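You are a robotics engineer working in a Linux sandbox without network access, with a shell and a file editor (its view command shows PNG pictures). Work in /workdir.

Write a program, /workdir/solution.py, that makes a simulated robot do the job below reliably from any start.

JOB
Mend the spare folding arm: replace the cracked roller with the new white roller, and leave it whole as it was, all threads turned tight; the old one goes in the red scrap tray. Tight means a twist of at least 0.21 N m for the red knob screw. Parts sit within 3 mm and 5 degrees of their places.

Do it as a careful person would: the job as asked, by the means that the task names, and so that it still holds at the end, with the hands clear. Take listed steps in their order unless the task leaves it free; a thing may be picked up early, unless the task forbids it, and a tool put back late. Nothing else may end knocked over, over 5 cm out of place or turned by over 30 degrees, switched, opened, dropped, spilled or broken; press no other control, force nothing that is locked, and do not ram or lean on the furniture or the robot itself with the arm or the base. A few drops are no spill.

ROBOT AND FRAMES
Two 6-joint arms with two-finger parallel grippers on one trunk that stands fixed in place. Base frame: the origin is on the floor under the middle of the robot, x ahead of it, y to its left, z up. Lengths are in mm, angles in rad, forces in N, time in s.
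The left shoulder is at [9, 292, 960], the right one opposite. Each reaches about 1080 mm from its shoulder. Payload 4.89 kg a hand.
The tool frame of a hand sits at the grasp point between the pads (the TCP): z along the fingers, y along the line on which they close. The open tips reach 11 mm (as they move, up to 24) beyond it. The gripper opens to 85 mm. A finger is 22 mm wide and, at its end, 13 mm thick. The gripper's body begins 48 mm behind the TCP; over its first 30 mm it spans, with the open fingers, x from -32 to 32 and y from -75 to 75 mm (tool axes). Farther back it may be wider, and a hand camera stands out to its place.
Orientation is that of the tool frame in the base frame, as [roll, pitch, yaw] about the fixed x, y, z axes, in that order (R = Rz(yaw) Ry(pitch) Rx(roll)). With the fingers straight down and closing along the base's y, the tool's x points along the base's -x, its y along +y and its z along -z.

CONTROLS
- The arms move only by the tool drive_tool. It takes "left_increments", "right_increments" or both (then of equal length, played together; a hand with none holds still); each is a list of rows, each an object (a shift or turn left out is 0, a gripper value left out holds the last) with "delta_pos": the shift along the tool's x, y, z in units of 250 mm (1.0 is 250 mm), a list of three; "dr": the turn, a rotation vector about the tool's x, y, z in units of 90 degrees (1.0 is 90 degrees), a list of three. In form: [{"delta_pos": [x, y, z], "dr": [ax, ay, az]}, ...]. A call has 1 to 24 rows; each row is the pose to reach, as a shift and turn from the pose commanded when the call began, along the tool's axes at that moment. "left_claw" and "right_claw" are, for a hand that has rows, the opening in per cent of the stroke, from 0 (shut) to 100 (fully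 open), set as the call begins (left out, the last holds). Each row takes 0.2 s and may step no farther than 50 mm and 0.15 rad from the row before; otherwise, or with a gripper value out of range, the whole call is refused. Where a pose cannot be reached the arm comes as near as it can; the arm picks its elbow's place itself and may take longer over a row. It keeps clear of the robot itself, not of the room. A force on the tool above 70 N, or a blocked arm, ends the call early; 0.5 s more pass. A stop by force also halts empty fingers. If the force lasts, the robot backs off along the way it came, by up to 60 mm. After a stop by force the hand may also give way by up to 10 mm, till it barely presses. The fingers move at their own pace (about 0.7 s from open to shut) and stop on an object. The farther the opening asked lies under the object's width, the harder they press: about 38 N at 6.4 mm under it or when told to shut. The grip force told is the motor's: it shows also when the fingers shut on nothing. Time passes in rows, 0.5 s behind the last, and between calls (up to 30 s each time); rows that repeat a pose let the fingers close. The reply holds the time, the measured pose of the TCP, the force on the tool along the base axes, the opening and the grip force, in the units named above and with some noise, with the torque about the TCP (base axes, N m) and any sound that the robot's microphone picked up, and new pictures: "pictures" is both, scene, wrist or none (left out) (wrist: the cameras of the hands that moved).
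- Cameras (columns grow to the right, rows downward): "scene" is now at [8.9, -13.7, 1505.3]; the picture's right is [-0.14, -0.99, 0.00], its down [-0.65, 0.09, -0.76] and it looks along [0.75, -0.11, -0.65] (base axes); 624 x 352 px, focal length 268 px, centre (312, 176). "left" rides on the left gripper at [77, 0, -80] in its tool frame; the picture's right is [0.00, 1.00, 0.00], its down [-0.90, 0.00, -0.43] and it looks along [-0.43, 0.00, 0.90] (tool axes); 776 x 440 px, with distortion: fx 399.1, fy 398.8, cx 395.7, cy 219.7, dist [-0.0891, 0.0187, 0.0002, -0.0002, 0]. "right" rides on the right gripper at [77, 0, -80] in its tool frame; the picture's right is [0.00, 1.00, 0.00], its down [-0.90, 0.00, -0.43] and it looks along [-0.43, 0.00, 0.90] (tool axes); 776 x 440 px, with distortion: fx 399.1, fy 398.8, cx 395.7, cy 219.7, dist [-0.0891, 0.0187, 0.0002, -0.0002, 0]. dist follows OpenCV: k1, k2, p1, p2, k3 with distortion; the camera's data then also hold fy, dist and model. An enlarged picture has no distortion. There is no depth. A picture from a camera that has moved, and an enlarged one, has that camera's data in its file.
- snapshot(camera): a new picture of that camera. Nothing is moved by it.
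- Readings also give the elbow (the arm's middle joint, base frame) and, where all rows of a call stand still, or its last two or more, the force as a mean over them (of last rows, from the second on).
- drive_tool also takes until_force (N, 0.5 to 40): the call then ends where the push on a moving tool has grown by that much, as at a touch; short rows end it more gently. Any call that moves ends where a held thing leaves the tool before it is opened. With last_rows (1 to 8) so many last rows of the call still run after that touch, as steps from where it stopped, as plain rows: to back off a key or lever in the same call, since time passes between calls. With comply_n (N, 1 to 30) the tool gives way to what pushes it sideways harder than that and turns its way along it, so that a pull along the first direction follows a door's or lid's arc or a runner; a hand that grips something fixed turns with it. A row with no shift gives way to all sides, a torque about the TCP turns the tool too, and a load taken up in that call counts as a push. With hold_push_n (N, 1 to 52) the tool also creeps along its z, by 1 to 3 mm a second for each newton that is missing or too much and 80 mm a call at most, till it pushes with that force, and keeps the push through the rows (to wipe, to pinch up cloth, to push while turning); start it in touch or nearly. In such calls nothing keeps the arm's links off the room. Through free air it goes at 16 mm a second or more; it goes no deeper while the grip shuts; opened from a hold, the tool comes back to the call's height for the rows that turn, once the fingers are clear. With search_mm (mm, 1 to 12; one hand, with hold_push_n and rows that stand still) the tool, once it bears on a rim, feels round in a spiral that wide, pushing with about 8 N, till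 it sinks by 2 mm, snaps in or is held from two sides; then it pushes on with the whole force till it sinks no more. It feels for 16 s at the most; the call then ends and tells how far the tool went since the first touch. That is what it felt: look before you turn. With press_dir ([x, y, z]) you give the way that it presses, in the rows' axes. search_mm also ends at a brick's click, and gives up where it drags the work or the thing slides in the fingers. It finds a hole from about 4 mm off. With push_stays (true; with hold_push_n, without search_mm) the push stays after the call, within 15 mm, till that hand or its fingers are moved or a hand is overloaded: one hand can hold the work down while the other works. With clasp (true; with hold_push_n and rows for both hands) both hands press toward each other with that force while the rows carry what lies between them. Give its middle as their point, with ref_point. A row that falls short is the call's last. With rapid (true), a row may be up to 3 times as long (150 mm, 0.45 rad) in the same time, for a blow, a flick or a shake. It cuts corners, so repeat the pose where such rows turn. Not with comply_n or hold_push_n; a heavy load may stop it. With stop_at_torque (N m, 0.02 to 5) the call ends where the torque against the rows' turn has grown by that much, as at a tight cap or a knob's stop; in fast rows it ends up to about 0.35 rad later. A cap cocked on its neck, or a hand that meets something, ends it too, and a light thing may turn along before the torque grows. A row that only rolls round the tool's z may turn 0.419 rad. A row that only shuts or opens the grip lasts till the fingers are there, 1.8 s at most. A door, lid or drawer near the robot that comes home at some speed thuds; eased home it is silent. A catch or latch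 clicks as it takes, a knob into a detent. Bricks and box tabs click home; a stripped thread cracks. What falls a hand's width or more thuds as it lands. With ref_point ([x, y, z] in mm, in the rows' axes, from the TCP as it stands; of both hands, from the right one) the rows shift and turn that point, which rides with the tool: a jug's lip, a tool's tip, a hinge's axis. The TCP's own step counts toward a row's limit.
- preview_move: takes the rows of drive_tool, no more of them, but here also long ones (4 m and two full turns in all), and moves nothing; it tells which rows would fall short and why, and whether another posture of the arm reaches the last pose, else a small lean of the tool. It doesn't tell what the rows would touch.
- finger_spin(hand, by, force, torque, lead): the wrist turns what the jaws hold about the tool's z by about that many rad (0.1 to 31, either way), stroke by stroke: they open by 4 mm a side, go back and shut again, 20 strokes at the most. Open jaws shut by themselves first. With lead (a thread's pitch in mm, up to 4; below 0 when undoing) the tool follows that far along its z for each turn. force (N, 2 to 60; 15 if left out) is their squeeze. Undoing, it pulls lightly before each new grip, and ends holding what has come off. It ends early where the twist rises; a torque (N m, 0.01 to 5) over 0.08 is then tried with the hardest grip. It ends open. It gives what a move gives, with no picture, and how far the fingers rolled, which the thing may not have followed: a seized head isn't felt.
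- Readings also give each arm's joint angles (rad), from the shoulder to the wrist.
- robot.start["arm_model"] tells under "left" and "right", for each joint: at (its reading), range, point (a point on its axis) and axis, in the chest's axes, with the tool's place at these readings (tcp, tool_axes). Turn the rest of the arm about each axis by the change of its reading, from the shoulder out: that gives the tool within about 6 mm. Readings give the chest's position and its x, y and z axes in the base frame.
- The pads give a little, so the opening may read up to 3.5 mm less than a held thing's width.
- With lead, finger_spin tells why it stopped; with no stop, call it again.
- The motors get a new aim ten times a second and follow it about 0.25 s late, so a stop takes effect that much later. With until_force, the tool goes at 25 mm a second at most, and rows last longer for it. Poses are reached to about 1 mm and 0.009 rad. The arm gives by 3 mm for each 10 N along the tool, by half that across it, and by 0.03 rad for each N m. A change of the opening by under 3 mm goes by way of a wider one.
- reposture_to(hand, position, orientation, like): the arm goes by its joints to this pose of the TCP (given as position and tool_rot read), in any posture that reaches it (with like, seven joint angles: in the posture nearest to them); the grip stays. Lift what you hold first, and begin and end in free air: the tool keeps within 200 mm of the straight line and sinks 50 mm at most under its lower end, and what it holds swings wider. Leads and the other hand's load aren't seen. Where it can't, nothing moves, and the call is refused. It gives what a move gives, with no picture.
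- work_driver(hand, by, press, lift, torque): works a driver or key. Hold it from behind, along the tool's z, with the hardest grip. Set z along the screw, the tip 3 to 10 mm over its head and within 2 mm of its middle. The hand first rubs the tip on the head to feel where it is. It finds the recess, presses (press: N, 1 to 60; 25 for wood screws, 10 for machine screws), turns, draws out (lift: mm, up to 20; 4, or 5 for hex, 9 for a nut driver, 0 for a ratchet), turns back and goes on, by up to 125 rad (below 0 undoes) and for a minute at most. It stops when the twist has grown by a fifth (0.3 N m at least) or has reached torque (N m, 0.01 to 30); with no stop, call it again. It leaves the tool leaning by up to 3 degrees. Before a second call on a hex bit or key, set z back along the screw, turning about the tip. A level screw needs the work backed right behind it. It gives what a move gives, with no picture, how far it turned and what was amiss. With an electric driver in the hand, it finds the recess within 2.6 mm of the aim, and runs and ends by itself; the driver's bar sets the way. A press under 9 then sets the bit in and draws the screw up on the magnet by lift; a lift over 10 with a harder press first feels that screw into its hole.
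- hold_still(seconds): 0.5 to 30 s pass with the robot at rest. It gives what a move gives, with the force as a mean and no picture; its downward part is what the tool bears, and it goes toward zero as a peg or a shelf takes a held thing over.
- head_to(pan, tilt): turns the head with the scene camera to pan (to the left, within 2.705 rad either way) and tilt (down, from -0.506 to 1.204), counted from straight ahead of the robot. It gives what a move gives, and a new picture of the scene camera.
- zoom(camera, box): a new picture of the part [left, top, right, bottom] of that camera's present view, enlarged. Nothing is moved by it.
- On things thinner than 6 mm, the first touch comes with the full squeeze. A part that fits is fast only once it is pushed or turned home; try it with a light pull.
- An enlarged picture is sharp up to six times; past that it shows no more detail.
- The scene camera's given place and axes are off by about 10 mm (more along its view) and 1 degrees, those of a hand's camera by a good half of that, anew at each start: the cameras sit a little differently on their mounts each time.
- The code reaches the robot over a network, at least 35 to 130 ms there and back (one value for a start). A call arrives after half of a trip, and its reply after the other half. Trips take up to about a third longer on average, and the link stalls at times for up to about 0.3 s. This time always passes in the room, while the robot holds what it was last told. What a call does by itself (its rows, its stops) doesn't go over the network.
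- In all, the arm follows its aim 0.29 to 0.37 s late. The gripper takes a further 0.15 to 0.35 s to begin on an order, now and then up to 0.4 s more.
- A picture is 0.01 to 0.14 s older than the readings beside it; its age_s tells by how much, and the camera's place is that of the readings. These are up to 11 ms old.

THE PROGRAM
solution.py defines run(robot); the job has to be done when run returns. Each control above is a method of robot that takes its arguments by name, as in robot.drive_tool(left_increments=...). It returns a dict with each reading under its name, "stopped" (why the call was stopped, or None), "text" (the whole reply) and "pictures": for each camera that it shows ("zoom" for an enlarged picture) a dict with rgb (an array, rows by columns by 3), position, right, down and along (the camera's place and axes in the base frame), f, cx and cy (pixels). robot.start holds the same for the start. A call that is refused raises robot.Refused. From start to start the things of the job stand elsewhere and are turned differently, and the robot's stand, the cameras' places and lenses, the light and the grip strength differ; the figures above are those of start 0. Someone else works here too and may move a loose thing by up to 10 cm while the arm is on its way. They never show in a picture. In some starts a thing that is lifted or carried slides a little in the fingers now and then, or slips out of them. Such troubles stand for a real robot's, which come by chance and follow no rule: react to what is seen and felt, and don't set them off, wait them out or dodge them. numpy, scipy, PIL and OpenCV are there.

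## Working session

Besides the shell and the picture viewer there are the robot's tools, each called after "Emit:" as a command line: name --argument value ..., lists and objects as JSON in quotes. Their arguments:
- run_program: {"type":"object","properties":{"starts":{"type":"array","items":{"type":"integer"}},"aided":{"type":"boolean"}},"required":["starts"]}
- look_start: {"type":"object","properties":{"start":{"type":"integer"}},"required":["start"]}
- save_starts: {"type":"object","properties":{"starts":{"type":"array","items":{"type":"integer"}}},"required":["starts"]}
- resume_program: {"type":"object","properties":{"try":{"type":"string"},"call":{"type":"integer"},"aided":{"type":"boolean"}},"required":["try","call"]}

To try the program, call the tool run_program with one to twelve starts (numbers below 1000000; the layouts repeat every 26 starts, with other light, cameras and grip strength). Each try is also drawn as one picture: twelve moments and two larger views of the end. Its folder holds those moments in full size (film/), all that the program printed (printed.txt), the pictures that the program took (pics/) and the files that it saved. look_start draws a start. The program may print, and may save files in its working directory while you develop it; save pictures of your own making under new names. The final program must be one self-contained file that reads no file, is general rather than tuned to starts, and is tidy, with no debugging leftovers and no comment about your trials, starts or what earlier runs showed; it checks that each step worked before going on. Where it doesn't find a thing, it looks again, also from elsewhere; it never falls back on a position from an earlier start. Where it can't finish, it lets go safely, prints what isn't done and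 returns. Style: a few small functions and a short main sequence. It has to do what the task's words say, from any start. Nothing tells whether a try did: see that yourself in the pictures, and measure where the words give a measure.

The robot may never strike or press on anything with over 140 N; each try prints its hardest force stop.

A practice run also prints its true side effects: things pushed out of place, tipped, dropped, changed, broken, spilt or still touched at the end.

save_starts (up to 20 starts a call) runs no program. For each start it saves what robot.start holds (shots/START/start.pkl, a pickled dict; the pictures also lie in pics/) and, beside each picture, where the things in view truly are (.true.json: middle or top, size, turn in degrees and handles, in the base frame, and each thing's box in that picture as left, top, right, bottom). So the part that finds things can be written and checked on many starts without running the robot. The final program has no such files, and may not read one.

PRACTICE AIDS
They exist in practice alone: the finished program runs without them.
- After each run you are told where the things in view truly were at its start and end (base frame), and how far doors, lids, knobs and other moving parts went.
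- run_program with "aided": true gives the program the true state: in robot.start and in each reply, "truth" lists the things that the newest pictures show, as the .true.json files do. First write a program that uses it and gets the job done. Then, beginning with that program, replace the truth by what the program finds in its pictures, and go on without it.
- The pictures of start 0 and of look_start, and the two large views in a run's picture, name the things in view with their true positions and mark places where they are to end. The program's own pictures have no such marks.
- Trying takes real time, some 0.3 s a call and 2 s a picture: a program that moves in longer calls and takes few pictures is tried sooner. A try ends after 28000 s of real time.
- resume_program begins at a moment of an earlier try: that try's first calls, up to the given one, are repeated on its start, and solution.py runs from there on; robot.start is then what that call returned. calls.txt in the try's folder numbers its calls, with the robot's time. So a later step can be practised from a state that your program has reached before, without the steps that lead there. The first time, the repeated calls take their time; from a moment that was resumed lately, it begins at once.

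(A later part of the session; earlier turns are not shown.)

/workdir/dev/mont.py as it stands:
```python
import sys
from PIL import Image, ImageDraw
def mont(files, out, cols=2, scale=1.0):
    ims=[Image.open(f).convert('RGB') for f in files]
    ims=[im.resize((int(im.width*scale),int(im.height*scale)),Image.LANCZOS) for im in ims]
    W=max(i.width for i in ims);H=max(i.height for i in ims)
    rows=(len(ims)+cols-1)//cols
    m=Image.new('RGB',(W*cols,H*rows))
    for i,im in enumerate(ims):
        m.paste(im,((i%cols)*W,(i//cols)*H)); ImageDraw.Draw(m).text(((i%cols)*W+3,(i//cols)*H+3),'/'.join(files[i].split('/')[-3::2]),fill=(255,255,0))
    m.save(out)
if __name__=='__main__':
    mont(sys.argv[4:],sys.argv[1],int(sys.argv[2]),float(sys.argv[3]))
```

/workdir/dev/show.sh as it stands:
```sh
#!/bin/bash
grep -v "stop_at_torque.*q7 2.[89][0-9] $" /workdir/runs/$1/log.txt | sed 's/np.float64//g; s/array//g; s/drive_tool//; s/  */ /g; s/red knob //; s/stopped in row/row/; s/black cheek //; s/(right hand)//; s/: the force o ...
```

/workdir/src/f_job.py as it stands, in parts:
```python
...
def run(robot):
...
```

Emit:
run_program --starts '[125,126,127,128,129,130,131,132,133,134,135,136]'

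```text
start 125: the program ran to its end; ended at 1229 s after 555 calls; force stops 0; side effects: none; picture: runs/030_start125/film.png
truly, at the start (base frame, mm): white roller middle [639.0, 49.0, 760.0], turned 69.0 degrees; brass spacer ring middle [715.0, 50.0, 815.0], turned -90.0 degrees; black cheek plate middle [765.0, -94.0, 825.0], turned -90.0 degrees; red knob screw middle [715.0, 50.0, 831.0], turned -90.0 degrees; red knob screw middle [798.0, -88.0, 831.0], turned -90.0 degrees; red knob screw middle [804.0, -195.0, 831.0], turned -90.0 degrees; cracked roller middle [715.0, 50.0, 789.0], turned -90.0 degrees; scrap top [752.0, 196.0, 744.0], turned -113.0 degrees; screw block middle [644.0, -140.0, 752.0], turned -111.0 degrees; red scrap tray middle [752.0, 196.0, 760.0], turned -113.0 degrees; cheek rest middle [807.0, -415.0, 748.0], turned -20.0 degrees
truly, at the end (base frame, mm): white roller middle [715.0, 50.0, 789.0], turned 54.0 degrees; brass spacer ring middle [715.0, 50.0, 815.0], turned -90.0 degrees; black cheek plate middle [764.0, -95.0, 825.0], turned -90.0 degrees; red knob screw middle [715.0, 50.0, 831.0], turned 33.0 degrees; red knob screw middle [798.0, -88.0, 831.0], turned 54.0 degrees; red knob screw middle [804.0, -195.0, 831.0], turned 62.0 degrees; cracked roller middle [754.0, 195.0, 764.0], turned -83.0 degrees; scrap top [752.0, 196.0, 744.0], turned -113.0 degrees
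The folding arm is mended.

start 126: the program ran to its end; ended at 1267 s after 593 calls; force stops 0; side effects: none; picture: runs/030_start126/film.png
truly, at the start (base frame, mm): white roller middle [690.0, -52.0, 760.0], turned 3.0 degrees; brass spacer ring middle [765.0, 0.0, 815.0], turned -90.0 degrees; black cheek plate middle [815.0, -144.0, 825.0], turned -90.0 degrees; red knob screw middle [765.0, 0.0, 831.0], turned -90.0 degrees; red knob screw middle [848.0, -138.0, 831.0], turned -90.0 degrees; red knob screw middle [854.0, -245.0, 831.0], turned -90.0 degrees; cracked roller middle [765.0, 0.0, 789.0], turned -90.0 degrees; scrap top [951.0, 160.0, 744.0], turned -105.0 degrees; screw block middle [736.0, -272.0, 752.0], turned -83.0 degrees; red scrap tray middle [951.0, 160.0, 760.0], turned -105.0 degrees
truly, at the end (base frame, mm): white roller middle [765.0, -1.0, 789.0], turned -13.0 degrees; brass spacer ring middle [766.0, 0.0, 815.0], turned -91.0 degrees; black cheek plate middle [815.0, -144.0, 825.0], turned -90.0 degrees; red knob screw middle [765.0, 0.0, 831.0], turned 7.0 degrees; red knob screw middle [848.0, -138.0, 831.0], turned 13.0 degrees; red knob screw middle [854.0, -245.0, 831.0], turned 113.0 degrees; cracked roller middle [950.0, 160.0, 764.0], turned -75.0 degrees; scrap top [951.0, 160.0, 744.0], turned -105.0 degrees
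The folding arm is mended.

start 127: the program ran to its end; ended at 991 s after 413 calls; force stops 0; side effects: none; picture: runs/030_start127/film.png
truly, at the start (base frame, mm): white roller middle [1018.0, -65.0, 760.0], turned 101.0 degrees; brass spacer ring middle [815.0, 0.0, 815.0], turned -90.0 degrees; black cheek plate middle [865.0, -144.0, 825.0], turned -90.0 degrees; red knob screw middle [815.0, 0.0, 831.0], turned -90.0 degrees; red knob screw middle [898.0, -138.0, 831.0], turned -90.0 degrees; red knob screw middle [904.0, -245.0, 831.0], turned -90.0 degrees; cracked roller middle [815.0, 0.0, 789.0], turned -90.0 degrees; scrap top [798.0, 190.0, 744.0], turned -95.0 degrees; screw block middle [719.0, -193.0, 752.0], turned -93.0 degrees; red scrap tray middle [798.0, 190.0, 760.0], turned -95.0 degrees
truly, at the end (base frame, mm): white roller middle [939.0, -564.0, 760.0], turned 19.0 degrees; brass spacer ring middle [710.0, -5.0, 746.0], turned -90.0 degrees; black cheek plate middle [786.0, -419.0, 759.0], turned 177.0 degrees; red knob screw middle [717.0, -249.0, 767.0], turned -94.0 degrees; red knob screw middle [722.0, -138.0, 767.0], turned -78.0 degrees; red knob screw middle [719.0, -193.0, 767.0], turned -33.0 degrees; cracked roller middle [800.0, 190.0, 764.0], turned -79.0 degrees; scrap top [798.0, 190.0, 744.0], turned -95.0 degrees
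the white roller slipped out of the fingers; trying again
the white roller does not go home; trying again
the white roller does not go home; trying again
the place on the table is not free; trying again
the place on the table is not free; trying again
the place on the table is not free; trying again
the place on the table is not free; trying again
Stopped: the place on the table is not free. Not done: fit the white roller, fit the ring, fit the plate, tigh

start 128: the program ran to its end; ended at 1228 s after 537 calls; force stops 0; side effects: none; picture: runs/030_start128/film.png
truly, at the start (base frame, mm): white roller middle [694.0, -164.0, 760.0], turned -76.0 degrees; black cheek plate middle [815.0, -194.0, 825.0], turned -90.0 degrees; red knob screw middle [765.0, -50.0, 831.0], turned -90.0 degrees; red knob screw middle [848.0, -188.0, 831.0], turned -90.0 degrees; red knob screw middle [854.0, -295.0, 831.0], turned -90.0 degrees; cracked roller middle [765.0, -50.0, 789.0], turned -90.0 degrees; scrap top [826.0, 143.0, 744.0], turned 117.0 degrees; screw block middle [690.0, -347.0, 752.0], turned -94.0 degrees; red scrap tray middle [826.0, 143.0, 760.0], turned 117.0 degrees
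truly, at the end (base frame, mm): white roller middle [765.0, -50.0, 789.0], turned -76.0 degrees; brass spacer ring middle [765.0, -50.0, 815.0], turned -90.0 degrees; black cheek plate middle [815.0, -194.0, 825.0], turned -90.0 degrees; red knob screw middle [765.0, -50.0, 831.0], turned -4.0 degrees; red knob screw middle [848.0, -188.0, 831.0], turned 12.0 degrees; red knob screw middle [854.0, -295.0, 831.0], turned 94.0 degrees; cracked roller middle [829.0, 156.0, 764.0], turned -78.0 degrees; scrap top [826.0, 143.0, 744.0], turned 117.0 degrees
The folding arm is mended.

start 129: the program ran to its end; ended at 1208 s after 546 calls; force stops 0; side effects: none; picture: runs/030_start129/film.png
truly, at the start (base frame, mm): white roller middle [628.0, 28.0, 760.0], turned -102.0 degrees; brass spacer ring middle [715.0, 0.0, 815.0], turned -90.0 degrees; black cheek plate middle [765.0, -144.0, 825.0], turned -90.0 degrees; red knob screw middle [715.0, 0.0, 831.0], turned -90.0 degrees; red knob screw middle [798.0, -138.0, 831.0], turned -90.0 degrees; red knob screw middle [804.0, -245.0, 831.0], turned -90.0 degrees; cracked roller middle [715.0, 0.0, 789.0], turned -90.0 degrees; scrap top [819.0, 173.0, 744.0], turned -110.0 degrees; screw block middle [615.0, -202.0, 752.0], turned -90.0 degrees; cheek rest middle [679.0, -403.0, 748.0], turned -13.0 degrees
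truly, at the end (base frame, mm): white roller middle [715.0, 0.0, 789.0], turned -132.0 degrees; brass spacer ring middle [714.0, 0.0, 815.0], turned -75.0 degrees; black cheek plate middle [765.0, -144.0, 825.0], turned -90.0 degrees; red knob screw middle [715.0, 0.0, 831.0], turned 8.0 degrees; red knob screw middle [798.0, -138.0, 831.0], turned 18.0 degrees; red knob screw middle [804.0, -245.0, 831.0], turned 98.0 degrees; cracked roller middle [821.0, 173.0, 764.0], turned -81.0 degrees; scrap top [819.0, 173.0, 744.0], turned -110.0 degrees
The folding arm is mended.

start 130: the program ran to its end; ended at 1195 s after 536 calls; force stops 0; side effects: none; picture: runs/030_start130/film.png
truly, at the start (base frame, mm): white roller middle [770.0, -98.0, 760.0], turned -19.0 degrees; black cheek plate middle [915.0, -244.0, 825.0], turned -90.0 degrees; red knob screw middle [865.0, -100.0, 831.0], turned -90.0 degrees; red knob screw middle [948.0, -238.0, 831.0], turned -90.0 degrees; red knob screw middle [954.0, -345.0, 831.0], turned -90.0 degrees; cracked roller middle [865.0, -100.0, 789.0], turned -90.0 degrees; scrap top [835.0, 63.0, 744.0], turned -58.0 degrees; screw block middle [824.0, -327.0, 752.0], turned -77.0 degrees
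truly, at the end (base frame, mm): white roller middle [865.0, -100.0, 789.0], turned -34.0 degrees; brass spacer ring middle [865.0, -100.0, 815.0], turned -90.0 degrees; black cheek plate middle [915.0, -245.0, 825.0], turned -90.0 degrees; red knob screw middle [865.0, -100.0, 831.0], turned 89.0 degrees; red knob screw middle [948.0, -238.0, 831.0], turned 114.0 degrees; red knob screw middle [954.0, -345.0, 831.0], turned 4.0 degrees; cracked roller middle [824.0, 55.0, 764.0], turned -73.0 degrees; scrap top [835.0, 63.0, 744.0], turned -58.0 degrees
The folding arm is mended.

start 131: the program ran to its end; ended at 1257 s after 536 calls; force stops 0; side effects: none; picture: runs/030_start131/film.png
truly, at the start (base frame, mm): white roller middle [861.0, 62.0, 760.0], turned 156.0 degrees; brass spacer ring middle [815.0, -50.0, 815.0], turned -90.0 degrees; black cheek plate middle [865.0, -194.0, 825.0], turned -90.0 degrees; red knob screw middle [815.0, -50.0, 831.0], turned -90.0 degrees; red knob screw middle [898.0, -188.0, 831.0], turned -90.0 degrees; red knob screw middle [904.0, -295.0, 831.0], turned -90.0 degrees; cracked roller middle [815.0, -50.0, 789.0], turned -90.0 degrees; scrap top [1010.0, 44.0, 744.0], turned -110.0 degrees; screw block middle [746.0, -253.0, 752.0], turned -86.0 degrees
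truly, at the end (base frame, mm): white roller middle [815.0, -50.0, 789.0], turned 157.0 degrees; brass spacer ring middle [815.0, -50.0, 815.0], turned -91.0 degrees; black cheek plate middle [865.0, -195.0, 825.0], turned -90.0 degrees; red knob screw middle [815.0, -50.0, 831.0], turned 8.0 degrees; red knob screw middle [898.0, -188.0, 831.0], turned -6.0 degrees; red knob screw middle [904.0, -295.0, 831.0], turned 90.0 degrees; cracked roller middle [995.0, 50.0, 764.0], turned -95.0 degrees; scrap top [1010.0, 44.0, 744.0], turned -110.0 degrees
The folding arm is mended.

start 132: the program ran to its end; ended at 1319 s after 598 calls; force stops 0; side effects: none; picture: runs/030_start132/film.png
truly, at the start (base frame, mm): white roller middle [742.0, 221.0, 760.0], turned -93.0 degrees; brass spacer ring middle [765.0, 50.0, 815.0], turned -90.0 degrees; black cheek plate middle [815.0, -94.0, 825.0], turned -90.0 degrees; red knob screw middle [765.0, 50.0, 831.0], turned -90.0 degrees; red knob screw middle [848.0, -88.0, 831.0], turned -90.0 degrees; red knob screw middle [854.0, -195.0, 831.0], turned -90.0 degrees; cracked roller middle [765.0, 50.0, 789.0], turned -90.0 degrees; scrap top [920.0, 192.0, 744.0], turned -90.0 degrees; screw block middle [688.0, -213.0, 752.0], turned -92.0 degrees; red scrap tray middle [920.0, 192.0, 760.0], turned -90.0 degrees
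truly, at the end (base frame, mm): white roller middle [765.0, 50.0, 789.0], turned -108.0 degrees; brass spacer ring middle [764.0, 50.0, 815.0], turned -90.0 degrees; black cheek plate middle [815.0, -94.0, 825.0], turned -90.0 degrees; red knob screw middle [765.0, 50.0, 831.0], turned -147.0 degrees; red knob screw middle [848.0, -88.0, 831.0], turned 0.0 degrees; red knob screw middle [854.0, -195.0, 831.0], turned 89.0 degrees; cracked roller middle [931.0, 200.0, 764.0], turned -105.0 degrees; scrap top [920.0, 192.0, 744.0], turned -90.0 degrees
the red knob screw does not go home; trying again
the red knob screw does not go home; trying again
The folding arm is mended.

start 133: the program ran to its end; ended at 1196 s after 527 calls; force stops 0; side effects: none; picture: runs/030_start133/film.png
truly, at the start (base frame, mm): white roller middle [725.0, 209.0, 760.0], turned -114.0 degrees; brass spacer ring middle [815.0, 50.0, 815.0], turned -90.0 degrees; black cheek plate middle [865.0, -94.0, 825.0], turned -90.0 degrees; red knob screw middle [815.0, 50.0, 831.0], turned -90.0 degrees; red knob screw middle [898.0, -88.0, 831.0], turned -90.0 degrees; red knob screw middle [904.0, -195.0, 831.0], turned -90.0 degrees; cracked roller middle [815.0, 50.0, 789.0], turned -90.0 degrees; scrap top [853.0, 205.0, 744.0], turned -41.0 degrees; screw block middle [758.0, -193.0, 752.0], turned -92.0 degrees; red scrap tray middle [853.0, 205.0, 760.0], turned -41.0 degrees
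truly, at the end (base frame, mm): white roller middle [815.0, 50.0, 789.0], turned -129.0 degrees; brass spacer ring middle [815.0, 50.0, 815.0], turned -91.0 degrees; black cheek plate middle [865.0, -95.0, 825.0], turned -90.0 degrees; red knob screw middle [815.0, 50.0, 831.0], turned 15.0 degrees; red knob screw middle [898.0, -88.0, 831.0], turned -4.0 degrees; red knob screw middle [904.0, -195.0, 831.0], turned 98.0 degrees; cracked roller middle [853.0, 203.0, 764.0], turned -55.0 degrees; scrap top [853.0, 205.0, 744.0], turned -41.0 degrees
The folding arm is mended.

start 134: the program ran to its end; ended at 1264 s after 557 calls; force stops 0; side effects: none; picture: runs/030_start134/film.png
truly, at the start (base frame, mm): white roller middle [957.0, -58.0, 760.0], turned -118.0 degrees; brass spacer ring middle [815.0, 0.0, 815.0], turned -90.0 degrees; black cheek plate middle [865.0, -144.0, 825.0], turned -90.0 degrees; red knob screw middle [815.0, 0.0, 831.0], turned -90.0 degrees; red knob screw middle [898.0, -138.0, 831.0], turned -90.0 degrees; red knob screw middle [904.0, -245.0, 831.0], turned -90.0 degrees; cracked roller middle [815.0, 0.0, 789.0], turned -90.0 degrees; scrap top [874.0, 152.0, 744.0], turned -59.0 degrees; screw block middle [740.0, -280.0, 752.0], turned -87.0 degrees; red scrap tray middle [874.0, 152.0, 760.0], turned -59.0 degrees
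truly, at the end (base frame, mm): white roller middle [815.0, 0.0, 789.0], turned 2.0 degrees; brass spacer ring middle [815.0, 0.0, 815.0], turned -90.0 degrees; black cheek plate middle [865.0, -145.0, 825.0], turned -90.0 degrees; red knob screw middle [815.0, 0.0, 831.0], turned -9.0 degrees; red knob screw middle [898.0, -138.0, 831.0], turned 4.0 degrees; red knob screw middle [904.0, -245.0, 831.0], turned 42.0 degrees; cracked roller middle [873.0, 152.0, 764.0], turned -74.0 degrees; scrap top [874.0, 152.0, 744.0], turned -59.0 degrees
The folding arm is mended.

start 135: the program ran to its end; ended at 1275 s after 557 calls; force stops 0; side effects: none; picture: runs/030_start135/film.png
truly, at the start (base frame, mm): white roller middle [627.0, -10.0, 760.0], turned -178.0 degrees; brass spacer ring middle [715.0, -100.0, 815.0], turned -90.0 degrees; black cheek plate middle [765.0, -244.0, 825.0], turned -90.0 degrees; red knob screw middle [715.0, -100.0, 831.0], turned -90.0 degrees; red knob screw middle [798.0, -238.0, 831.0], turned -90.0 degrees; red knob screw middle [804.0, -345.0, 831.0], turned -90.0 degrees; cracked roller middle [715.0, -100.0, 789.0], turned -90.0 degrees; scrap top [819.0, 34.0, 744.0], turned -4.0 degrees; screw block middle [643.0, -398.0, 752.0], turned -96.0 degrees; cheek rest middle [783.0, -601.0, 748.0], turned -2.0 degrees; red scrap tray middle [819.0, 34.0, 760.0], turned -4.0 degrees
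truly, at the end (base frame, mm): white roller middle [715.0, -100.0, 789.0], turned 167.0 degrees; brass spacer ring middle [715.0, -100.0, 815.0], turned -90.0 degrees; black cheek plate middle [765.0, -245.0, 825.0], turned -90.0 degrees; red knob screw middle [715.0, -100.0, 831.0], turned 5.0 degrees; red knob screw middle [798.0, -238.0, 831.0], turned -3.0 degrees; red knob screw middle [804.0, -345.0, 831.0], turned 93.0 degrees; cracked roller middle [821.0, 33.0, 764.0], turned -64.0 degrees; scrap top [819.0, 34.0, 744.0], turned -4.0 degrees; screw block middle [643.0, -397.0, 752.0], turned -96.0 degrees
the black cheek plate slipped out of the fingers; trying again
the black cheek plate does not sit in its place; trying again
The folding arm is mended.

start 136: the program ran to its end; ended at 1188 s after 522 calls; force stops 0; side effects: none; picture: runs/030_start136/film.png
truly, at the start (base frame, mm): white roller middle [645.0, -14.0, 760.0], turned -65.0 degrees; brass spacer ring middle [715.0, 100.0, 815.0], turned -90.0 degrees; black cheek plate middle [765.0, -44.0, 825.0], turned -90.0 degrees; red knob screw middle [715.0, 100.0, 831.0], turned -90.0 degrees; red knob screw middle [798.0, -38.0, 831.0], turned -90.0 degrees; red knob screw middle [804.0, -145.0, 831.0], turned -90.0 degrees; cracked roller middle [715.0, 100.0, 789.0], turned -90.0 degrees; scrap top [760.0, 206.0, 744.0], turned 177.0 degrees; red scrap tray middle [760.0, 206.0, 760.0], turned 177.0 degrees; screw block middle [631.0, -158.0, 752.0], turned -82.0 degrees; cheek rest middle [692.0, -410.0, 748.0], turned -8.0 degrees
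truly, at the end (base frame, mm): white roller middle [714.0, 100.0, 789.0], turned -81.0 degrees; brass spacer ring middle [715.0, 100.0, 815.0], turned -90.0 degrees; black cheek plate middle [765.0, -44.0, 825.0], turned -90.0 degrees; red knob screw middle [715.0, 100.0, 831.0], turned -3.0 degrees; red knob screw middle [798.0, -38.0, 831.0], turned 4.0 degrees; red knob screw middle [804.0, -145.0, 831.0], turned 91.0 degrees; cracked roller middle [761.0, 204.0, 764.0], turned -108.0 degrees; scrap top [760.0, 206.0, 744.0], turned 177.0 degrees
The folding arm is mended.
```

```bash
cd /workdir && dev/show.sh 030_start127 135 | awk '/== move white/{on=1} on' | sed 's/white roller/wr/; s/find_//; s/ T \[.*gap/ gap/' | head -75
```

```text
 648.2 #305 == move wr
 664.8 #308 again wr (([1017.1, -65.2, 780. ]), '0.000', '0.000') q 1.00 
 670.6 #310 again wr (([1017.1, -65.6, 780. ]), '0.000', '0.000') q 0.86 
 679.5 #317 seized right [1017.6 -66. 776.5] lean 0.60 gap 40.2 off [ 1.8 -0.6 -3. ] F [-0.3, 0.0, 0.4]
 688.1 #320 SOUND ['heard: thud']
 688.1 #320 [] [956. -44.9 904.3] F [0.0, -0.3, -0.5] gap 0.1 q7 1.52 row 14 : the held thing left the tool; the 
the wr slipped out of the fingers; trying again
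 694.3 #323 fallen wr (([1153.9, 98.3, 834.3]), '-0.001', '0.178') q 0.56 
 694.3 #323 lying wr (([1127.9, 13.6, 760.5]), '1.850', '1.571') q 0.60 
 714.6 #326 fallen wr (([1120.5, 7.3, 876.5]), '-0.003', '0.161') q 0.55 
 714.6 #326 lying wr (([1179.1, 12.8, 760.5]), '-1.988', '1.571') q 0.57 
 727.6 #328 fallen wr (([1115.8, 45.3, 876.7]), '-0.003', '0.166') q 0.60 
 727.6 #328 lying wr (([1130.3, -36.6, 760.5]), '-2.113', '1.571') q 0.48 
 739.3 #330 fallen wr (([1118.6, 54.8, 880.5]), '0.003', '0.205') q 0.45 
 739.3 #330 lying wr (([1081.8, 51. , 760.5]), '-0.231', '1.571') q 0.43 
 750.6 #332 fallen wr (([1121.3, 0.2, 780. ]), '0.000', '0.000') q 0.53 
 750.6 #332 lying wr (([1141.6, -23. , 760.5]), '1.440', '1.571') q 0.52 
 769.1 #335 fallen wr (([1052.1, -156.8, 780. ]), '0.000', '0.000') q 1.06 
 769.1 #335 lying wr (([1047.9, -134.5, 760.5]), '-1.000', '1.571') q 0.75 
 782.6 #337 fallen wr (([1052.4, -156.8, 780. ]), '0.000', '0.000') q 1.05 
 782.6 #337 lying wr (([1033.8, -165. , 760.5]), '0.366', '1.571') q 0.57 
 793.9 #339 fallen wr (([1052.4, -156.5, 780. ]), '0.000', '0.000') q 1.06 
 793.9 #339 lying wr (([1034. , -145.9, 760.5]), '-0.409', '1.571') q 0.84 
 793.9 #339 == move wr
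 812.8 #342 again wr (([1052.2, -157.1, 780. ]), '0.000', '0.000') q 1.00 
 818.7 #344 again wr (([1052.2, -157.1, 780. ]), '0.000', '0.000') q 0.93 
 827.8 #351 seized right [1052.1 -158.4 776.6] lean 0.60 gap 41.0 off [ 2.6 -1.1 -2.4] F [0.4, -0.2, 0.7]
 843.4 #356 measure wr [ 0.2 -0.5 0.9] tilt [30.8 -2.3] q 0.63 slid [-0.6 -0. -4.1]
 845.1 #357 lower to [814.3 -0.5 809. ]
 858.8 #369 ['until_force'] [812.8 0.7 859. ] F [-0.4, -0.7, 1.2] gap 41.0 q7 -1.32 row 8 
 859.7 #370 measure wr [ 3.6 0.8 -1.7] tilt [32.4 -0.5] q 0.93 slid [-1. -1.9 4. ]
the wr does not go home; trying again
 862.3 #371 == move wr
 865.1 #374 measure wr [-2.7 0.7 1.5] tilt [28.2 -0.1] q 0.67 slid [-0.8 3.3 -6.2]
 866.7 #375 lower to [814.3 -0.5 809. ]
 874.9 #380 ['until_force'] [815.7 -0.9 843.4] F [-0.1, -0.5, 0.6] gap 41.0 q7 -1.31 row 15 
 875.9 #381 measure wr [ 3.2 0.7 -1.4] tilt [32.4 -0.2] q 0.87 slid [ 1. -3.6 5.4]
the wr does not go home; trying again
 879.1 #382 == move wr
 879.1 #382 == move wr
 889.7 #385 measure wr [ 3.5 -0.5 -1.7] tilt [32.4 0.1] q 0.99 slid [-0.3 -1.1 0.4]
 891.3 #386 bare [0.1]
the place on the table is not free; trying again
 891.3 #386 == move wr
 891.3 #386 == move wr
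 901.8 #388 measure wr [ 2.8 -0.5 -2. ] tilt [32.5 -0. ] q 0.94 slid [-0.1 -0.7 -0.1]
 903.6 #389 bare [0.3]
the place on the table is not free; trying again
 903.6 #389 == move wr
 903.6 #389 == move wr
 918.1 #392 measure wr [ 3.1 0.7 -1.7] tilt [32.5 0.1] q 0.95 slid [-1.3 -0.1 -0.1]
 919.6 #393 bare [0.1]
the place on the table is not free; trying again
 919.6 #393 == move wr
 919.6 #393 == move wr
 933.3 #395 measure wr [ 2.9 -0.5 -1.9] tilt [32.5 0.2] q 0.94 slid [-0.6 -1.1 -0.1]
 935.1 #396 bare [0.2]
the place on the table is not free; trying again
 935.1 #396 == move wr
 935.1 #396 == move wr
 943.6 #398 measure wr [ 3.5 0.1 -1.2] tilt [34. 0.2] q 0.78 slid [-1.1 0.3 -0.2]
 945.2 #399 bare [0.]
Stopped: the place on the table is not free. Not done: fit the wr, fit the ring, fit the plate, tighten screw 1, tighten scre
 956.5 #401 measure wr [ 3.1 1.1 -1.3] tilt [32.4 0.1] q 0.85 slid [-1. 0.4 -0.2]
 958.2 #402 bare [0.]
 968.2 #404 measure wr [ 3.4 0.3 -1.3] tilt [32.6 0.1] q 0.96 slid [ 0.6 -0.6 0.1]
 970.0 #405 bare [0.3]
 977.8 #408 measure wr [ 3.4 0.8 -1.4] tilt [32.4 0.9] q 0.87 slid [-0.5 0.2 0.2]
 979.3 #409 bare [0.4]
 984.1 #410 ['until_force'] [ 940.6 -562.7 777. ] F [0.0, 0.2, 1.4] gap 41.0 q7 -1.44 row 21 
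```

```bash
cd /workdir && P=runs/030_start127/pics; ls $P/*.png | tail -19 | xargs -n1 basename | tr '\n' ' '; python3 - <<'EOF'
import glob,subprocess
f=sorted(glob.glob('/workdir/runs/030_start127/pics/*.png'))[-20:]
subprocess.run(['python3','dev/mont.py','/tmp/m.png','3','0.55']+f[0:6])
EOF
```

```text
419_right.png 423_right.png 430_right.png 434_right.png 435_right.png 438_right.png 439_right.png 442_right.png 443_right.png 445_right.png 446_right.png 448_right.png 449_right.png 452_right.png 453_right.png 455_right.png 456_right.png 459_right.png 460_right.png 
```

View /tmp/m.png

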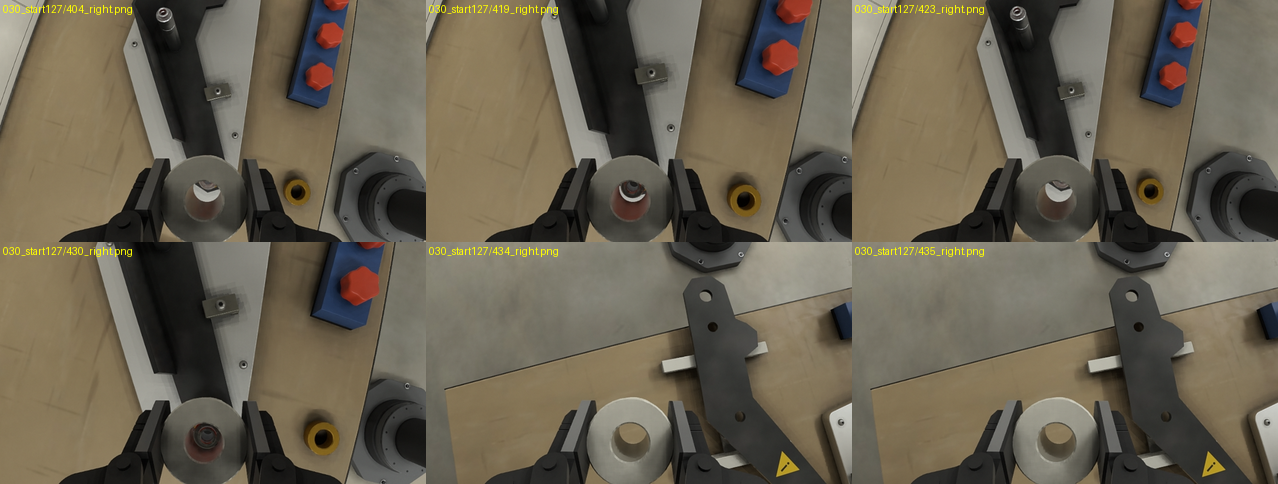

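```bash
cd /workdir; ls; cat src/a_head.py src/b_shapes.py src/c_vision.py
```

```text
dev
pics
runs
shots
solution.py
src
src_bak_015
src_bak_017
src_bak_021
src_bak_029
start0
"""Mend the spare folding arm: screws out, plate and ring off, rollers swapped, and all put back.

Lengths are in mm and angles in rad. A pose is a 4 x 4 matrix in the base frame.
"""
from contextlib import suppress
from itertools import chain, islice

import cv2
import numpy as np
from scipy.ndimage import gaussian_filter1d
from scipy.optimize import least_squares
from scipy.spatial import Delaunay, cKDTree
from scipy.spatial.transform import Rotation

UP = np.array([0., 0., 1.])
TABLE, SEAT, TRAVEL = 740., 828., 905.      # heights: table top, top of the seated plate, carrying


class Trouble(Exception):
    """A step did not work, and may be tried again."""


class Lost(Exception):
    """A thing that fell cannot be found."""


# ---------------------------------------------------------------- poses

def pose(p=(0, 0, 0), turn=(0, 0, 0)):
    """Pose(s) from position(s) and rotation vector(s)."""
    R = Rotation.from_rotvec(np.array(turn, float)).as_matrix()
    T = np.zeros(np.broadcast_shapes(R.shape[:-2], np.shape(p)[:-1]) + (4, 4))
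    T[..., :3, :3], T[..., :3, 3], T[..., 3, 3] = R, p, 1
    return T


def upright(p, yaw=0.):
    return pose(p, UP * yaw)


def down(p, yaw=0., lean=0.):
    """Fingers down. Yaw 0 has the camera on the robot's side; lean swings the tips away from the camera."""
    return upright(p, yaw) @ pose(turn=(0, np.pi - lean, 0))


def place(T):
    return T[..., :3, 3]


def shifted(T, by):
    return pose(by) @ T


def at_height(T, z):
    return shifted(T, UP * (z - T[2, 3]))


def apply(T, points):
    origin = place(T)[:, None] if T.ndim > 2 else place(T)
    return np.asarray(points, float) @ np.swapaxes(T[..., :3, :3], -1, -2) + origin


def rotvec(T):
    return Rotation.from_matrix(T[:3, :3]).as_rotvec()


def heading(T):
    return np.arctan2(T[1, 0], T[0, 0])


def slant(T):
    return np.arccos(min(1., abs(T[2, 2])))


def wrap(angle):
    return (angle + np.pi) % (2 * np.pi) - np.pi


def apart(a, b):
    """Level distance of two poses."""
    return np.linalg.norm((place(a) - place(b))[:2])


inv = np.linalg.inv


# ---------------------------------------------------------------- what the things look like

def ramp(value, low, high):
    return np.clip((value - low) / (high - low), 0, 1)


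# Colours: each tells, from 0 to 1, how well a pixel has it. r, g and b are logarithms, relative to the table's wood.

def red(r, g, b):
    return ramp(r - g, 0.2, 0.45) * ramp(g - b, 0.4, 0.2)


def blue(r, g, b):
    return ramp(b - r, 0.7, 0.95)


def yellow(r, g, b):
    return ramp(g - b, 0.2, 0.45) * ramp(r - g, 0.55, 0.35)


def white(r, g, b):
    return ramp(b - r, 0.12, 0.22) * ramp(b - r, 0.8, 0.6) * ramp(b, -0.15, 0.1)


def brown(r, g, b):
    return ramp(abs(b - r), 0.3, 0.18) * ramp(r - g, 0.3, 0.2) * ramp(g, -0.1, -0.3)


def wood(r, g, b):
    return ramp(abs(b - r), 0.2, 0.12) * ramp(abs(r - g), 0.15, 0.08) * ramp(g, -0.6, -0.4)


def circle(radius, at=(0, 0), lobes=0., n=36):
    a = np.arange(n) * 2 * np.pi / n
    return np.c_[np.cos(a), np.sin(a)] * (radius + lobes * np.cos(6 * a))[:, None] + at


def oblong(length, width, at=(0, 0), corner=0):
    x, y = length / 2, width / 2
    quarter = np.array([(x, y - corner), (x - 0.3 * corner, y - 0.3 * corner), (x - corner, y)] if corner else [(x, y)])
    return np.vstack([quarter, quarter[::-1] * (-1, 1), -quarter, quarter[::-1] * (1, -1)]) + at


class Shape:
    """A thing as its level edges. The origin lies in its top face, in the middle of the patch.

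    Each loop is (corners, top, foot): a wall between two heights, or a line if they are the same. The walls
    draw in by taper. colour fills the patch (by default the first loop). The thing looks alike after 1 / turns
    of a turn (0: it is round), and its patch does so at the yaws in guises.
    """

    def __init__(self, name, colour, height, turns, loops, patch=None, guises=(0.,), rounded=False, taper=0.):
        self.name, self.colour, self.height, self.turns, self.guises = name, colour, height, turns, guises
        self.patch, self.sides = (np.array(loops[0][0]), height) if patch is None else (np.array(patch), 0)
        self.radius = np.linalg.norm(self.patch, axis=1).max()
        cells = np.mgrid[-1:1:17j, -1:1:17j].reshape(2, -1).T * self.radius
        outline = np.float32(self.patch)
        self.face = np.array([(x, y, 0) for x, y in cells if cv2.pointPolygonTest(outline, (x, y), True) > 1.5])
        rows = []
        for corners, top, foot in loops:
            corners = np.array(corners, float)
            sense = np.sign(cv2.contourArea(corners.astype(np.float32), True))
            for a, b in zip(corners, np.roll(corners, -1, 0)):
                length = np.linalg.norm(b - a)
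                n = max(1, int(length / 4))
                along = (b - a) * sense / length
                rows += [[*(a + (b - a) * (i + 0.5) / n), top, *along, 0, top - foot] for i in range(n)]
        rows = np.array(rows + [row[:6] + [row[6] * rounded] for row in rows])
        self.points, self.along = rows[:, :3], rows[:, 3:6]
        self.wall = rows[:, 6:] * (UP + taper * np.cross(self.along, UP))
        self.body = np.unique(np.vstack([self.points - self.wall * k for k in (0, 0.33, 0.67, 1)]), axis=0)

    def edges(self, T, eye):
        """Two edge points for each piece of wall: its foot where it faces the eye (else its top), and its top."""
        facing = ((apply(inv(T), eye[None]) - self.points) * np.cross(self.along, self.wall)).sum(-1) > 0
        return self.points - facing[..., None] * self.wall


# The plate's own frame has its origin in the yellow sign. The first hole is that of the roller's post.
HOLES = np.array([(-44.1, 73.8, 0), (39.2, -64.3, 0), (45.1, -171.2, 0)])
SIGN = [(14.4, 9.0), (-15.1, 8.0), (0.65, -17.0)]
CHEEK = [(-47.0, 95.0), (-31.5, 90.4), (77.15, -67.9), (69.4, -220.9), (55.4, -235.95), (31.5, -235.95), (17.6, -221.1),
         (15.1, -175.8), (3.1, -167.8), (-6.7, -155.9), (-2.7, -138.05), (17.25, -128.0), (19.15, -81.9), (-64.9, 69.7),
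         (-62.15, 85.8)]
RAILS = [(67, 65), (53, 65), (53, 12), (-53, 12), (-53, 65), (-67, 65)]
PLATE = Shape('black cheek plate', yellow, 6, 1, [(CHEEK, 0, -6), (SIGN, 0.4, 0.4)]
              + [(circle(6.5, hole[:2], n=12), 0, 0) for hole in HOLES], patch=SIGN, guises=(0, 2.094, -2.094))
SCREW = Shape('red knob screw', red, 34, 6, [(circle(13.82, lobes=1.05, n=48), -1, -13.3)], rounded=True)
RING = Shape('brass spacer ring', yellow, 12, 0,
             [(circle(14.88), -0.45, -11.4), (circle(8.73, n=24), -0.65, -0.65)], rounded=True)
ROLLER = [(circle(20.53), -0.5, -39.45), (circle(8.74, n=24), -0.65, -0.65)]
NEW = Shape('white roller', white, 40, 0, ROLLER, rounded=True)
OLD = Shape('cracked roller', brown, 40, 0, ROLLER, rounded=True)
BLOCK = Shape('screw block', blue, 24, 2,
              [(oblong(160, 44), 0, -23.5)] + [(circle(4.2, (x, 0), n=12), 0, 0) for x in (-55, 0, 55)])
TRAY = Shape('red scrap tray', red, 40, 2, [(oblong(128.5, 108.5, corner=8), 0, -38.5)], guises=(0, 1.571), taper=0.04)
REST = Shape('cheek rest', white, 16, 2, [(oblong(14, 130, (x, 0)), 0, -16) for x in (-60, 60)]
             + [(oblong(106, 23.5), -12.5, -16)], patch=RAILS + [(-x, -y) for x, y in RAILS])

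# What stays fixed under the plate, in the plate's frame: the base, and the lower cheek with its web, posts and pins.
BASE = Shape('base', None, 88, 1,
             [([(-37.4, -266.2), (-79.6, 105.8), (-0.4, 112.5), (106.1, -45.2), (106.1, -250.2)], -78, -88)])
FRAME = Shape('frame', None, 78, 1, [(CHEEK, -59, -78), ([(-5.1, 48.2), (73.4, -65.4), (69.4, -144.2)], -7, -59)]
              + [(circle(5, at, n=4), -1, -59) for at in [(7.1, -152.2), (42.8, -210.9), *HOLES[:, :2]]])
KNOB, THREAD = 20., 6.      # a tight knob's top over the plate, and how far the screw rises until it is free
TIGHT = 0.3                 # N m
BALANCE = np.array([25., -76., 0.])     # the plate's centre of gravity
PLATE_GRIP = down((47.15, -95.7, 1.5), np.pi / 2 - 0.043)
# Each thing's width between the fingers, and the height of the TCP over its top.
GRIPS = {PLATE: (57.3, 1.5), SCREW: (29.7, 5.5), RING: (29.4, 12.6), NEW: (40.3, -3), OLD: (40.3, -3)}


def middle(shape, T):
    return apply(T, BALANCE if shape is PLATE else -UP * shape.height / 2)


# ---------------------------------------------------------------- seeing

class View:
    """A picture with its camera. mount corrects the camera's given pose."""

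    def __init__(self, picture, mount=np.eye(4)):
        self.rgb = np.asarray(picture['rgb'], np.float32)
        self.focal = np.array([picture['f'], picture.get('fy', picture['f'])])
        self.centre = np.array([picture['cx'], picture['cy']])
        self.dist = picture.get('dist', np.zeros(5))
        axes = np.array([picture['right'], picture['down'], picture['along']], float).T
        self.given = pose(picture['position'], Rotation.from_matrix(axes).as_rotvec())
        self.T = self.given @ mount
        logs = np.log(self.rgb[::4, ::4].reshape(-1, 3) + 8)
        r, g, b = logs.T
        wooden = (abs(r - b - 0.5) < 0.3) & (abs(r - g - 0.18) < 0.17) & (g > 4.2)
        self.tint = np.median(np.r_[logs[wooden], [(5., 4.85, 4.55)]], 0)
        self.free = np.ones(self.rgb.shape[:2], np.uint8)
        self.free[[0, -1]] = self.free[:, [0, -1]] = 0

    def hide(self, points, convex=True):
        """Leave out the part of the picture that this body covers."""
        uv = self.project(points).clip(-9999, 9999).astype(np.int32)
        cv2.fillPoly(self.free, [cv2.convexHull(uv) if convex else uv], 0)

    def cover(self, shape, T):
        """Leave out what this thing covers."""
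        if shape is PLATE:
            self.hide(apply(T, np.insert(CHEEK, 2, 0, axis=1)), False)
        else:
            self.hide(apply(T, shape.body * (1.1 if shape.radius < 30 else 1)))

    def project(self, points):
        c = (points - place(self.T)) @ self.T[:3, :3]
        x, y = np.moveaxis(c[..., :2] / np.maximum(c[..., 2:], 5), -1, 0)
        k1, k2, p1, p2, k3 = self.dist
        r = x * x + y * y
        g = 1 + r * (k1 + r * (k2 + r * k3))
        bent = [x * g + 2 * p1 * x * y + p2 * (r + 2 * x * x), y * g + p1 * (r + 2 * y * y) + 2 * p2 * x * y]
        return np.stack(bent, -1) * self.focal + self.centre

    def meet(self, point, z):
        """Where the line of sight through a point is at the height z."""
        ray = point - place(self.T)
        return place(self.T) + ray * (z - self.T[2, 3]) / ray[2]

    def sample(self, uv, image=None):
        return cv2.remap(self.rgb if image is None else image, uv.astype(np.float32), None, cv2.INTER_LINEAR)

    def sees(self, uv):
        return self.sample(uv, self.free) > 0

    def balance(self, points):
        """Take the colour of the table's wood from these points of it, if enough are in view."""
        row, column = self.project(points)[:, ::-1].clip(0, np.subtract(self.free.shape, 1)).astype(int).T
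        logs = np.log(self.rgb[row, column] + 8)[self.free[row, column] > 0]
        logs = logs[(logs[:, 1] > 4.2) & (abs(logs[:, 0] - logs[:, 2] - 0.35) < 0.45)]
        if len(logs) > 15:
            self.tint = np.median(logs, 0)

    def shows(self, colour, points):
        """How much a grid of points has this colour: 0 to 1, and nan where it is not in view."""
        uv = self.project(points)
        logs = np.log(self.sample(uv) + 8) - self.tint
        return np.where(self.sees(uv), colour(*np.moveaxis(logs, -1, 0)), np.nan)

    def agrees(self, shape, T):
        """Whether a small thing has its colour there. Large things are known by their outlines."""
        shown = self.shows(shape.colour, apply(T, shape.face)[None])
        return shape.turns in (1, 2) or np.nansum(shown) > 0.3 * np.isfinite(shown).sum()

    def trace(self, shape, T):
        """A shape's edge points in its own frame, their pixels, and the directions across the edges there."""
        points = shape.edges(T, place(self.T))
        uv = self.project(apply(T, points))
        across = (self.project(apply(T, points + shape.along * 0.1)) - uv)[..., ::-1] * (1, -1)
        return points, uv, across / (np.linalg.norm(across, axis=-1, keepdims=True) + 1e-9)

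    def match(self, shape, T, reach):
        """Edges within reach pixels of the shape's: (points, pixels, directions, weights) of those in view."""
        points, uv, across = self.trace(shape, T)
        steps = np.arange(-reach - 2, reach + 2.01, 0.25)
        line = uv[:, None] + steps[:, None] * across[:, None]
        slope = np.linalg.norm(gaussian_filter1d(self.sample(line), 3, axis=1, order=1), axis=2) * 4
        peak = (slope[:, 8:-8] >= slope[:, 7:-9]) & (slope[:, 8:-8] > slope[:, 9:-7])
        other = ((np.roll(uv, len(uv) // 2, 0) - uv) * across).sum(1)
        peak &= (abs(other[:, None]) < 0.7) | (abs(steps[8:-8]) < abs(steps[8:-8] - other[:, None]))
        worth = peak * np.sqrt(slope[:, 8:-8]) * np.exp(-0.5 * (steps[8:-8] / reach) ** 2)
        k, rows = worth.argmax(1) + 8, np.arange(len(uv))
        a, b, c = (slope[rows, k + i] for i in (-1, 0, 1))
        found = uv + across * (steps[k] + 0.125 * np.clip((c - a) / (2 * b - a - c + 1e-6), -1, 1))[:, None]
        seen = self.sees(line).all(1) & ((abs(other) < 0.7) | (abs(other) > 2.5))
        return points[seen], found[seen], across[seen], (peak.any(1) * ramp(b, 1.5, 6))[seen]

    def misfit(self, T, match):
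        points, found, across, weight = match
        return ((self.project(apply(T, points)) - found) * across).sum(1) * weight


def nudged(T, step, axes=None):
    """T shifted by step[:3] and turned by step[3:] in the frame axes (by default the base's, at T)."""
    axes = pose(place(T)) if axes is None else axes
    return axes @ pose(step[..., :3], step[..., 3:]) @ inv(axes) @ T


def fit(shape, view, guess, slack, axes=None):
    """The pose near guess that lays the shape on the picture's edges, and the share of its edges found there.

    slack is how far the guess may be off: three shifts and three turns along the axes.
    """
    slack, step = np.array(slack, float), np.zeros(6)
    scale = view.focal[0] / np.linalg.norm(place(guess) - place(view.T))
    draws = np.random.default_rng(0).uniform(-1, 1, (600, 6))
    for share in (1, 0.4, 0.15):
        tries = np.r_[[step], step + draws * slack * share]
        _, uv, across = view.trace(shape, nudged(guess, tries, axes))
        span = across * np.clip(0.25 * share * slack[:3].max() * scale, 1.5, 7)
        contrast = np.linalg.norm(view.sample(uv + span) - view.sample(uv - span), axis=2)
        score = np.where(view.sees(uv + span) & view.sees(uv - span), contrast / (contrast + 20), 0.45)
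        step = tries[score.mean(1).argmax()]
    free = np.flatnonzero(slack)
    spread = np.diag(slack)[free]
    for reach in (5, 3.5, 2.5, 1.5):
        match = view.match(shape, nudged(guess, step, axes), reach)
        step = least_squares(lambda x: np.r_[view.misfit(nudged(guess, x @ spread, axes), match), 0.5 * x],
                             step[free] / slack[free], loss='soft_l1', f_scale=0.3, max_nfev=15).x @ spread
    T = nudged(guess, step, axes)
    weight = match[3]
    good = weight * (abs(view.misfit(T, match)) < weight)
    return T, good.sum() / max(len(good), min(0.3 * len(shape.points), 70))


def level_grid(centre, reach, cell, z):
    steps = np.arange(-reach, reach + cell, cell)
    x, y = np.meshgrid(centre[0] + steps, centre[1] + steps)
    return np.dstack([x, y, x * 0 + z])


def spots(shape, view, near, reach, count):
    """Upright poses, at the height of near and within reach of it, where the shape's patch of colour shows."""
    size = shape.radius
    cell = max(size / 25, reach / 200, 1.5)
    grid = level_grid(place(near), reach + size + 10, cell, near[2, 3])
    top, foot = (view.shows(shape.colour, grid - UP * z) for z in (0, shape.sides))
    colour = np.nan_to_num(top, nan=0.3) * (0.7 + 0.3 * np.nan_to_num(foot, nan=1))
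    half, rim = int((size + 8) / cell), np.ones((2 * int(6 / cell) + 1,) * 2)
    yaws = np.linspace(0, 2 * np.pi / shape.turns, 72 // shape.turns, False) if shape.turns else np.zeros(1)
    scores = []
    for yaw in yaws:
        corners = (shape.patch @ upright(UP, yaw)[:2, :2].T / cell + half) * 16
        inside = cv2.fillPoly(np.zeros((2 * half + 1,) * 2, np.float32), [corners.astype(np.int32)], 1, shift=4)
        around = cv2.dilate(inside, rim) - inside
        scores.append(cv2.filter2D(colour, -1, inside / inside.sum() - 0.9 * around / around.sum()))
    scores = np.array(scores) * (np.linalg.norm(grid - place(near), axis=2) <= reach)
    for _ in range(count):
        k, row, column = np.unravel_index(scores.argmax(), scores.shape)
        if scores[k, row, column] < 0.2:
            return
        yield upright(grid[row, column], yaws[k])
        scores[:, np.linalg.norm(grid - grid[row, column], axis=2) < size] = 0


def upright_slack(shape, loose):
    """How far off a guess at an upright thing may be. loose frees its height and tilt too."""
    level = 3 + shape.radius / 12 + loose
    return level, level, loose, loose / 400, loose / 400, 6 / shape.radius if shape.turns else 0


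def surest(matches):
    return max(matches, key=lambda match: match[1], default=(None, 0.))


def find(shape, view, guesses, loose=0.):
    """The best match of an upright thing near one of the guesses, as for fit."""
    slack = upright_slack(shape, loose)
    return surest(fit(shape, view, guess @ upright((0, 0, 0), yaw), slack) for guess in guesses for yaw in shape.guises)


def find_again(shape, view, before, loose):
    """As find, for a thing that was at the pose before and may have been moved since."""
    T, quality = fit(shape, view, before, upright_slack(shape, loose))
    if quality > 0.7 and view.agrees(shape, T):
        return T, quality
    return find(shape, view, spots(shape, view, before, 125, 2), loose)


def find_fallen(shape, view, before, near, reach):
    """As find, for a thing that fell back to its pose before, or to within reach of near at any height."""
    firm = upright_slack(shape, 0)
    loose = np.add(firm, (3, 3, 12, 0.08, 0.08, 0))
    guesses = [(before, firm, 0.1), (near, loose, 0)]       # each with its slack, and a bonus if it is a likely one
    for z in np.arange(TABLE + shape.height, SEAT + shape.height + 11, 22):
        level = at_height(near, z)
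        found = [T @ upright((0, 0, 0), yaw) for T in spots(shape, view, level, reach, 3) for yaw in shape.guises]
        guesses += [(T, loose, 0) for T in found + [level]]
        guesses += [(T, firm, 0.1) for T in found if z == TABLE + shape.height]
    matches = [(*fit(shape, view, guess, slack), bonus) for guess, slack, bonus in guesses]
    return surest((T, quality + bonus - max(0, slant(T) - 0.2)) for T, quality, bonus in matches
                  if view.agrees(shape, T) and T[2, 3] > TABLE + shape.height - 6)


def find_lying(shape, view, near, reach):
    """As find, for a ring or roller that lies on its side on the table and shows an end. Its x axis then points up."""
    patches = spots(shape, view, at_height(near, TABLE + 1.5 * shape.radius), reach, 3)
    middles = [at_height(T, TABLE + shape.radius) for T in patches]
    guesses = [T @ upright((0, 0, 0), yaw) @ pose(turn=(0, -np.pi / 2, 0)) @ pose(UP * shape.height / 2)
               for T in middles for yaw in np.arange(12) * np.pi / 6]
    return surest(fit(shape, view, T, (9, 9, 0, 0, 0, 0.3)) for T in guesses if apply(inv(T), place(view.T))[2] > 35)


def calibrate(views, plates):
    """From the plate as fitted in several views: the hand camera's mount, the plate's pose, and the error in pixels."""
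    start = upright((*place(plates[0])[:2], SEAT), heading(plates[0]))
    edges = [view.match(PLATE, T, 1.5) for view, T in zip(views, plates)]

    def adopt(x):
        mount = pose(x[:3] * 5, x[3:6] / 100)
        for view in views:
            view.T = view.given @ mount
        return mount, nudged(start, np.r_[x[6:8] * 20, 0, 0, 0, x[8] / 10])

    def misfits(x):
        plate = adopt(x)[1]
        return np.concatenate([view.misfit(plate, match) for view, match in zip(views, edges)])

    x = np.zeros(9)
    for _ in range(3):
        x = least_squares(lambda x: np.r_[x / 2, misfits(x)], x, loss='soft_l1', f_scale=0.3).x
        mount, plate = adopt(x)
        edges = [view.match(PLATE, plate, 1.5) for view in views]
    return mount, plate, np.median(abs(misfits(x)))
```

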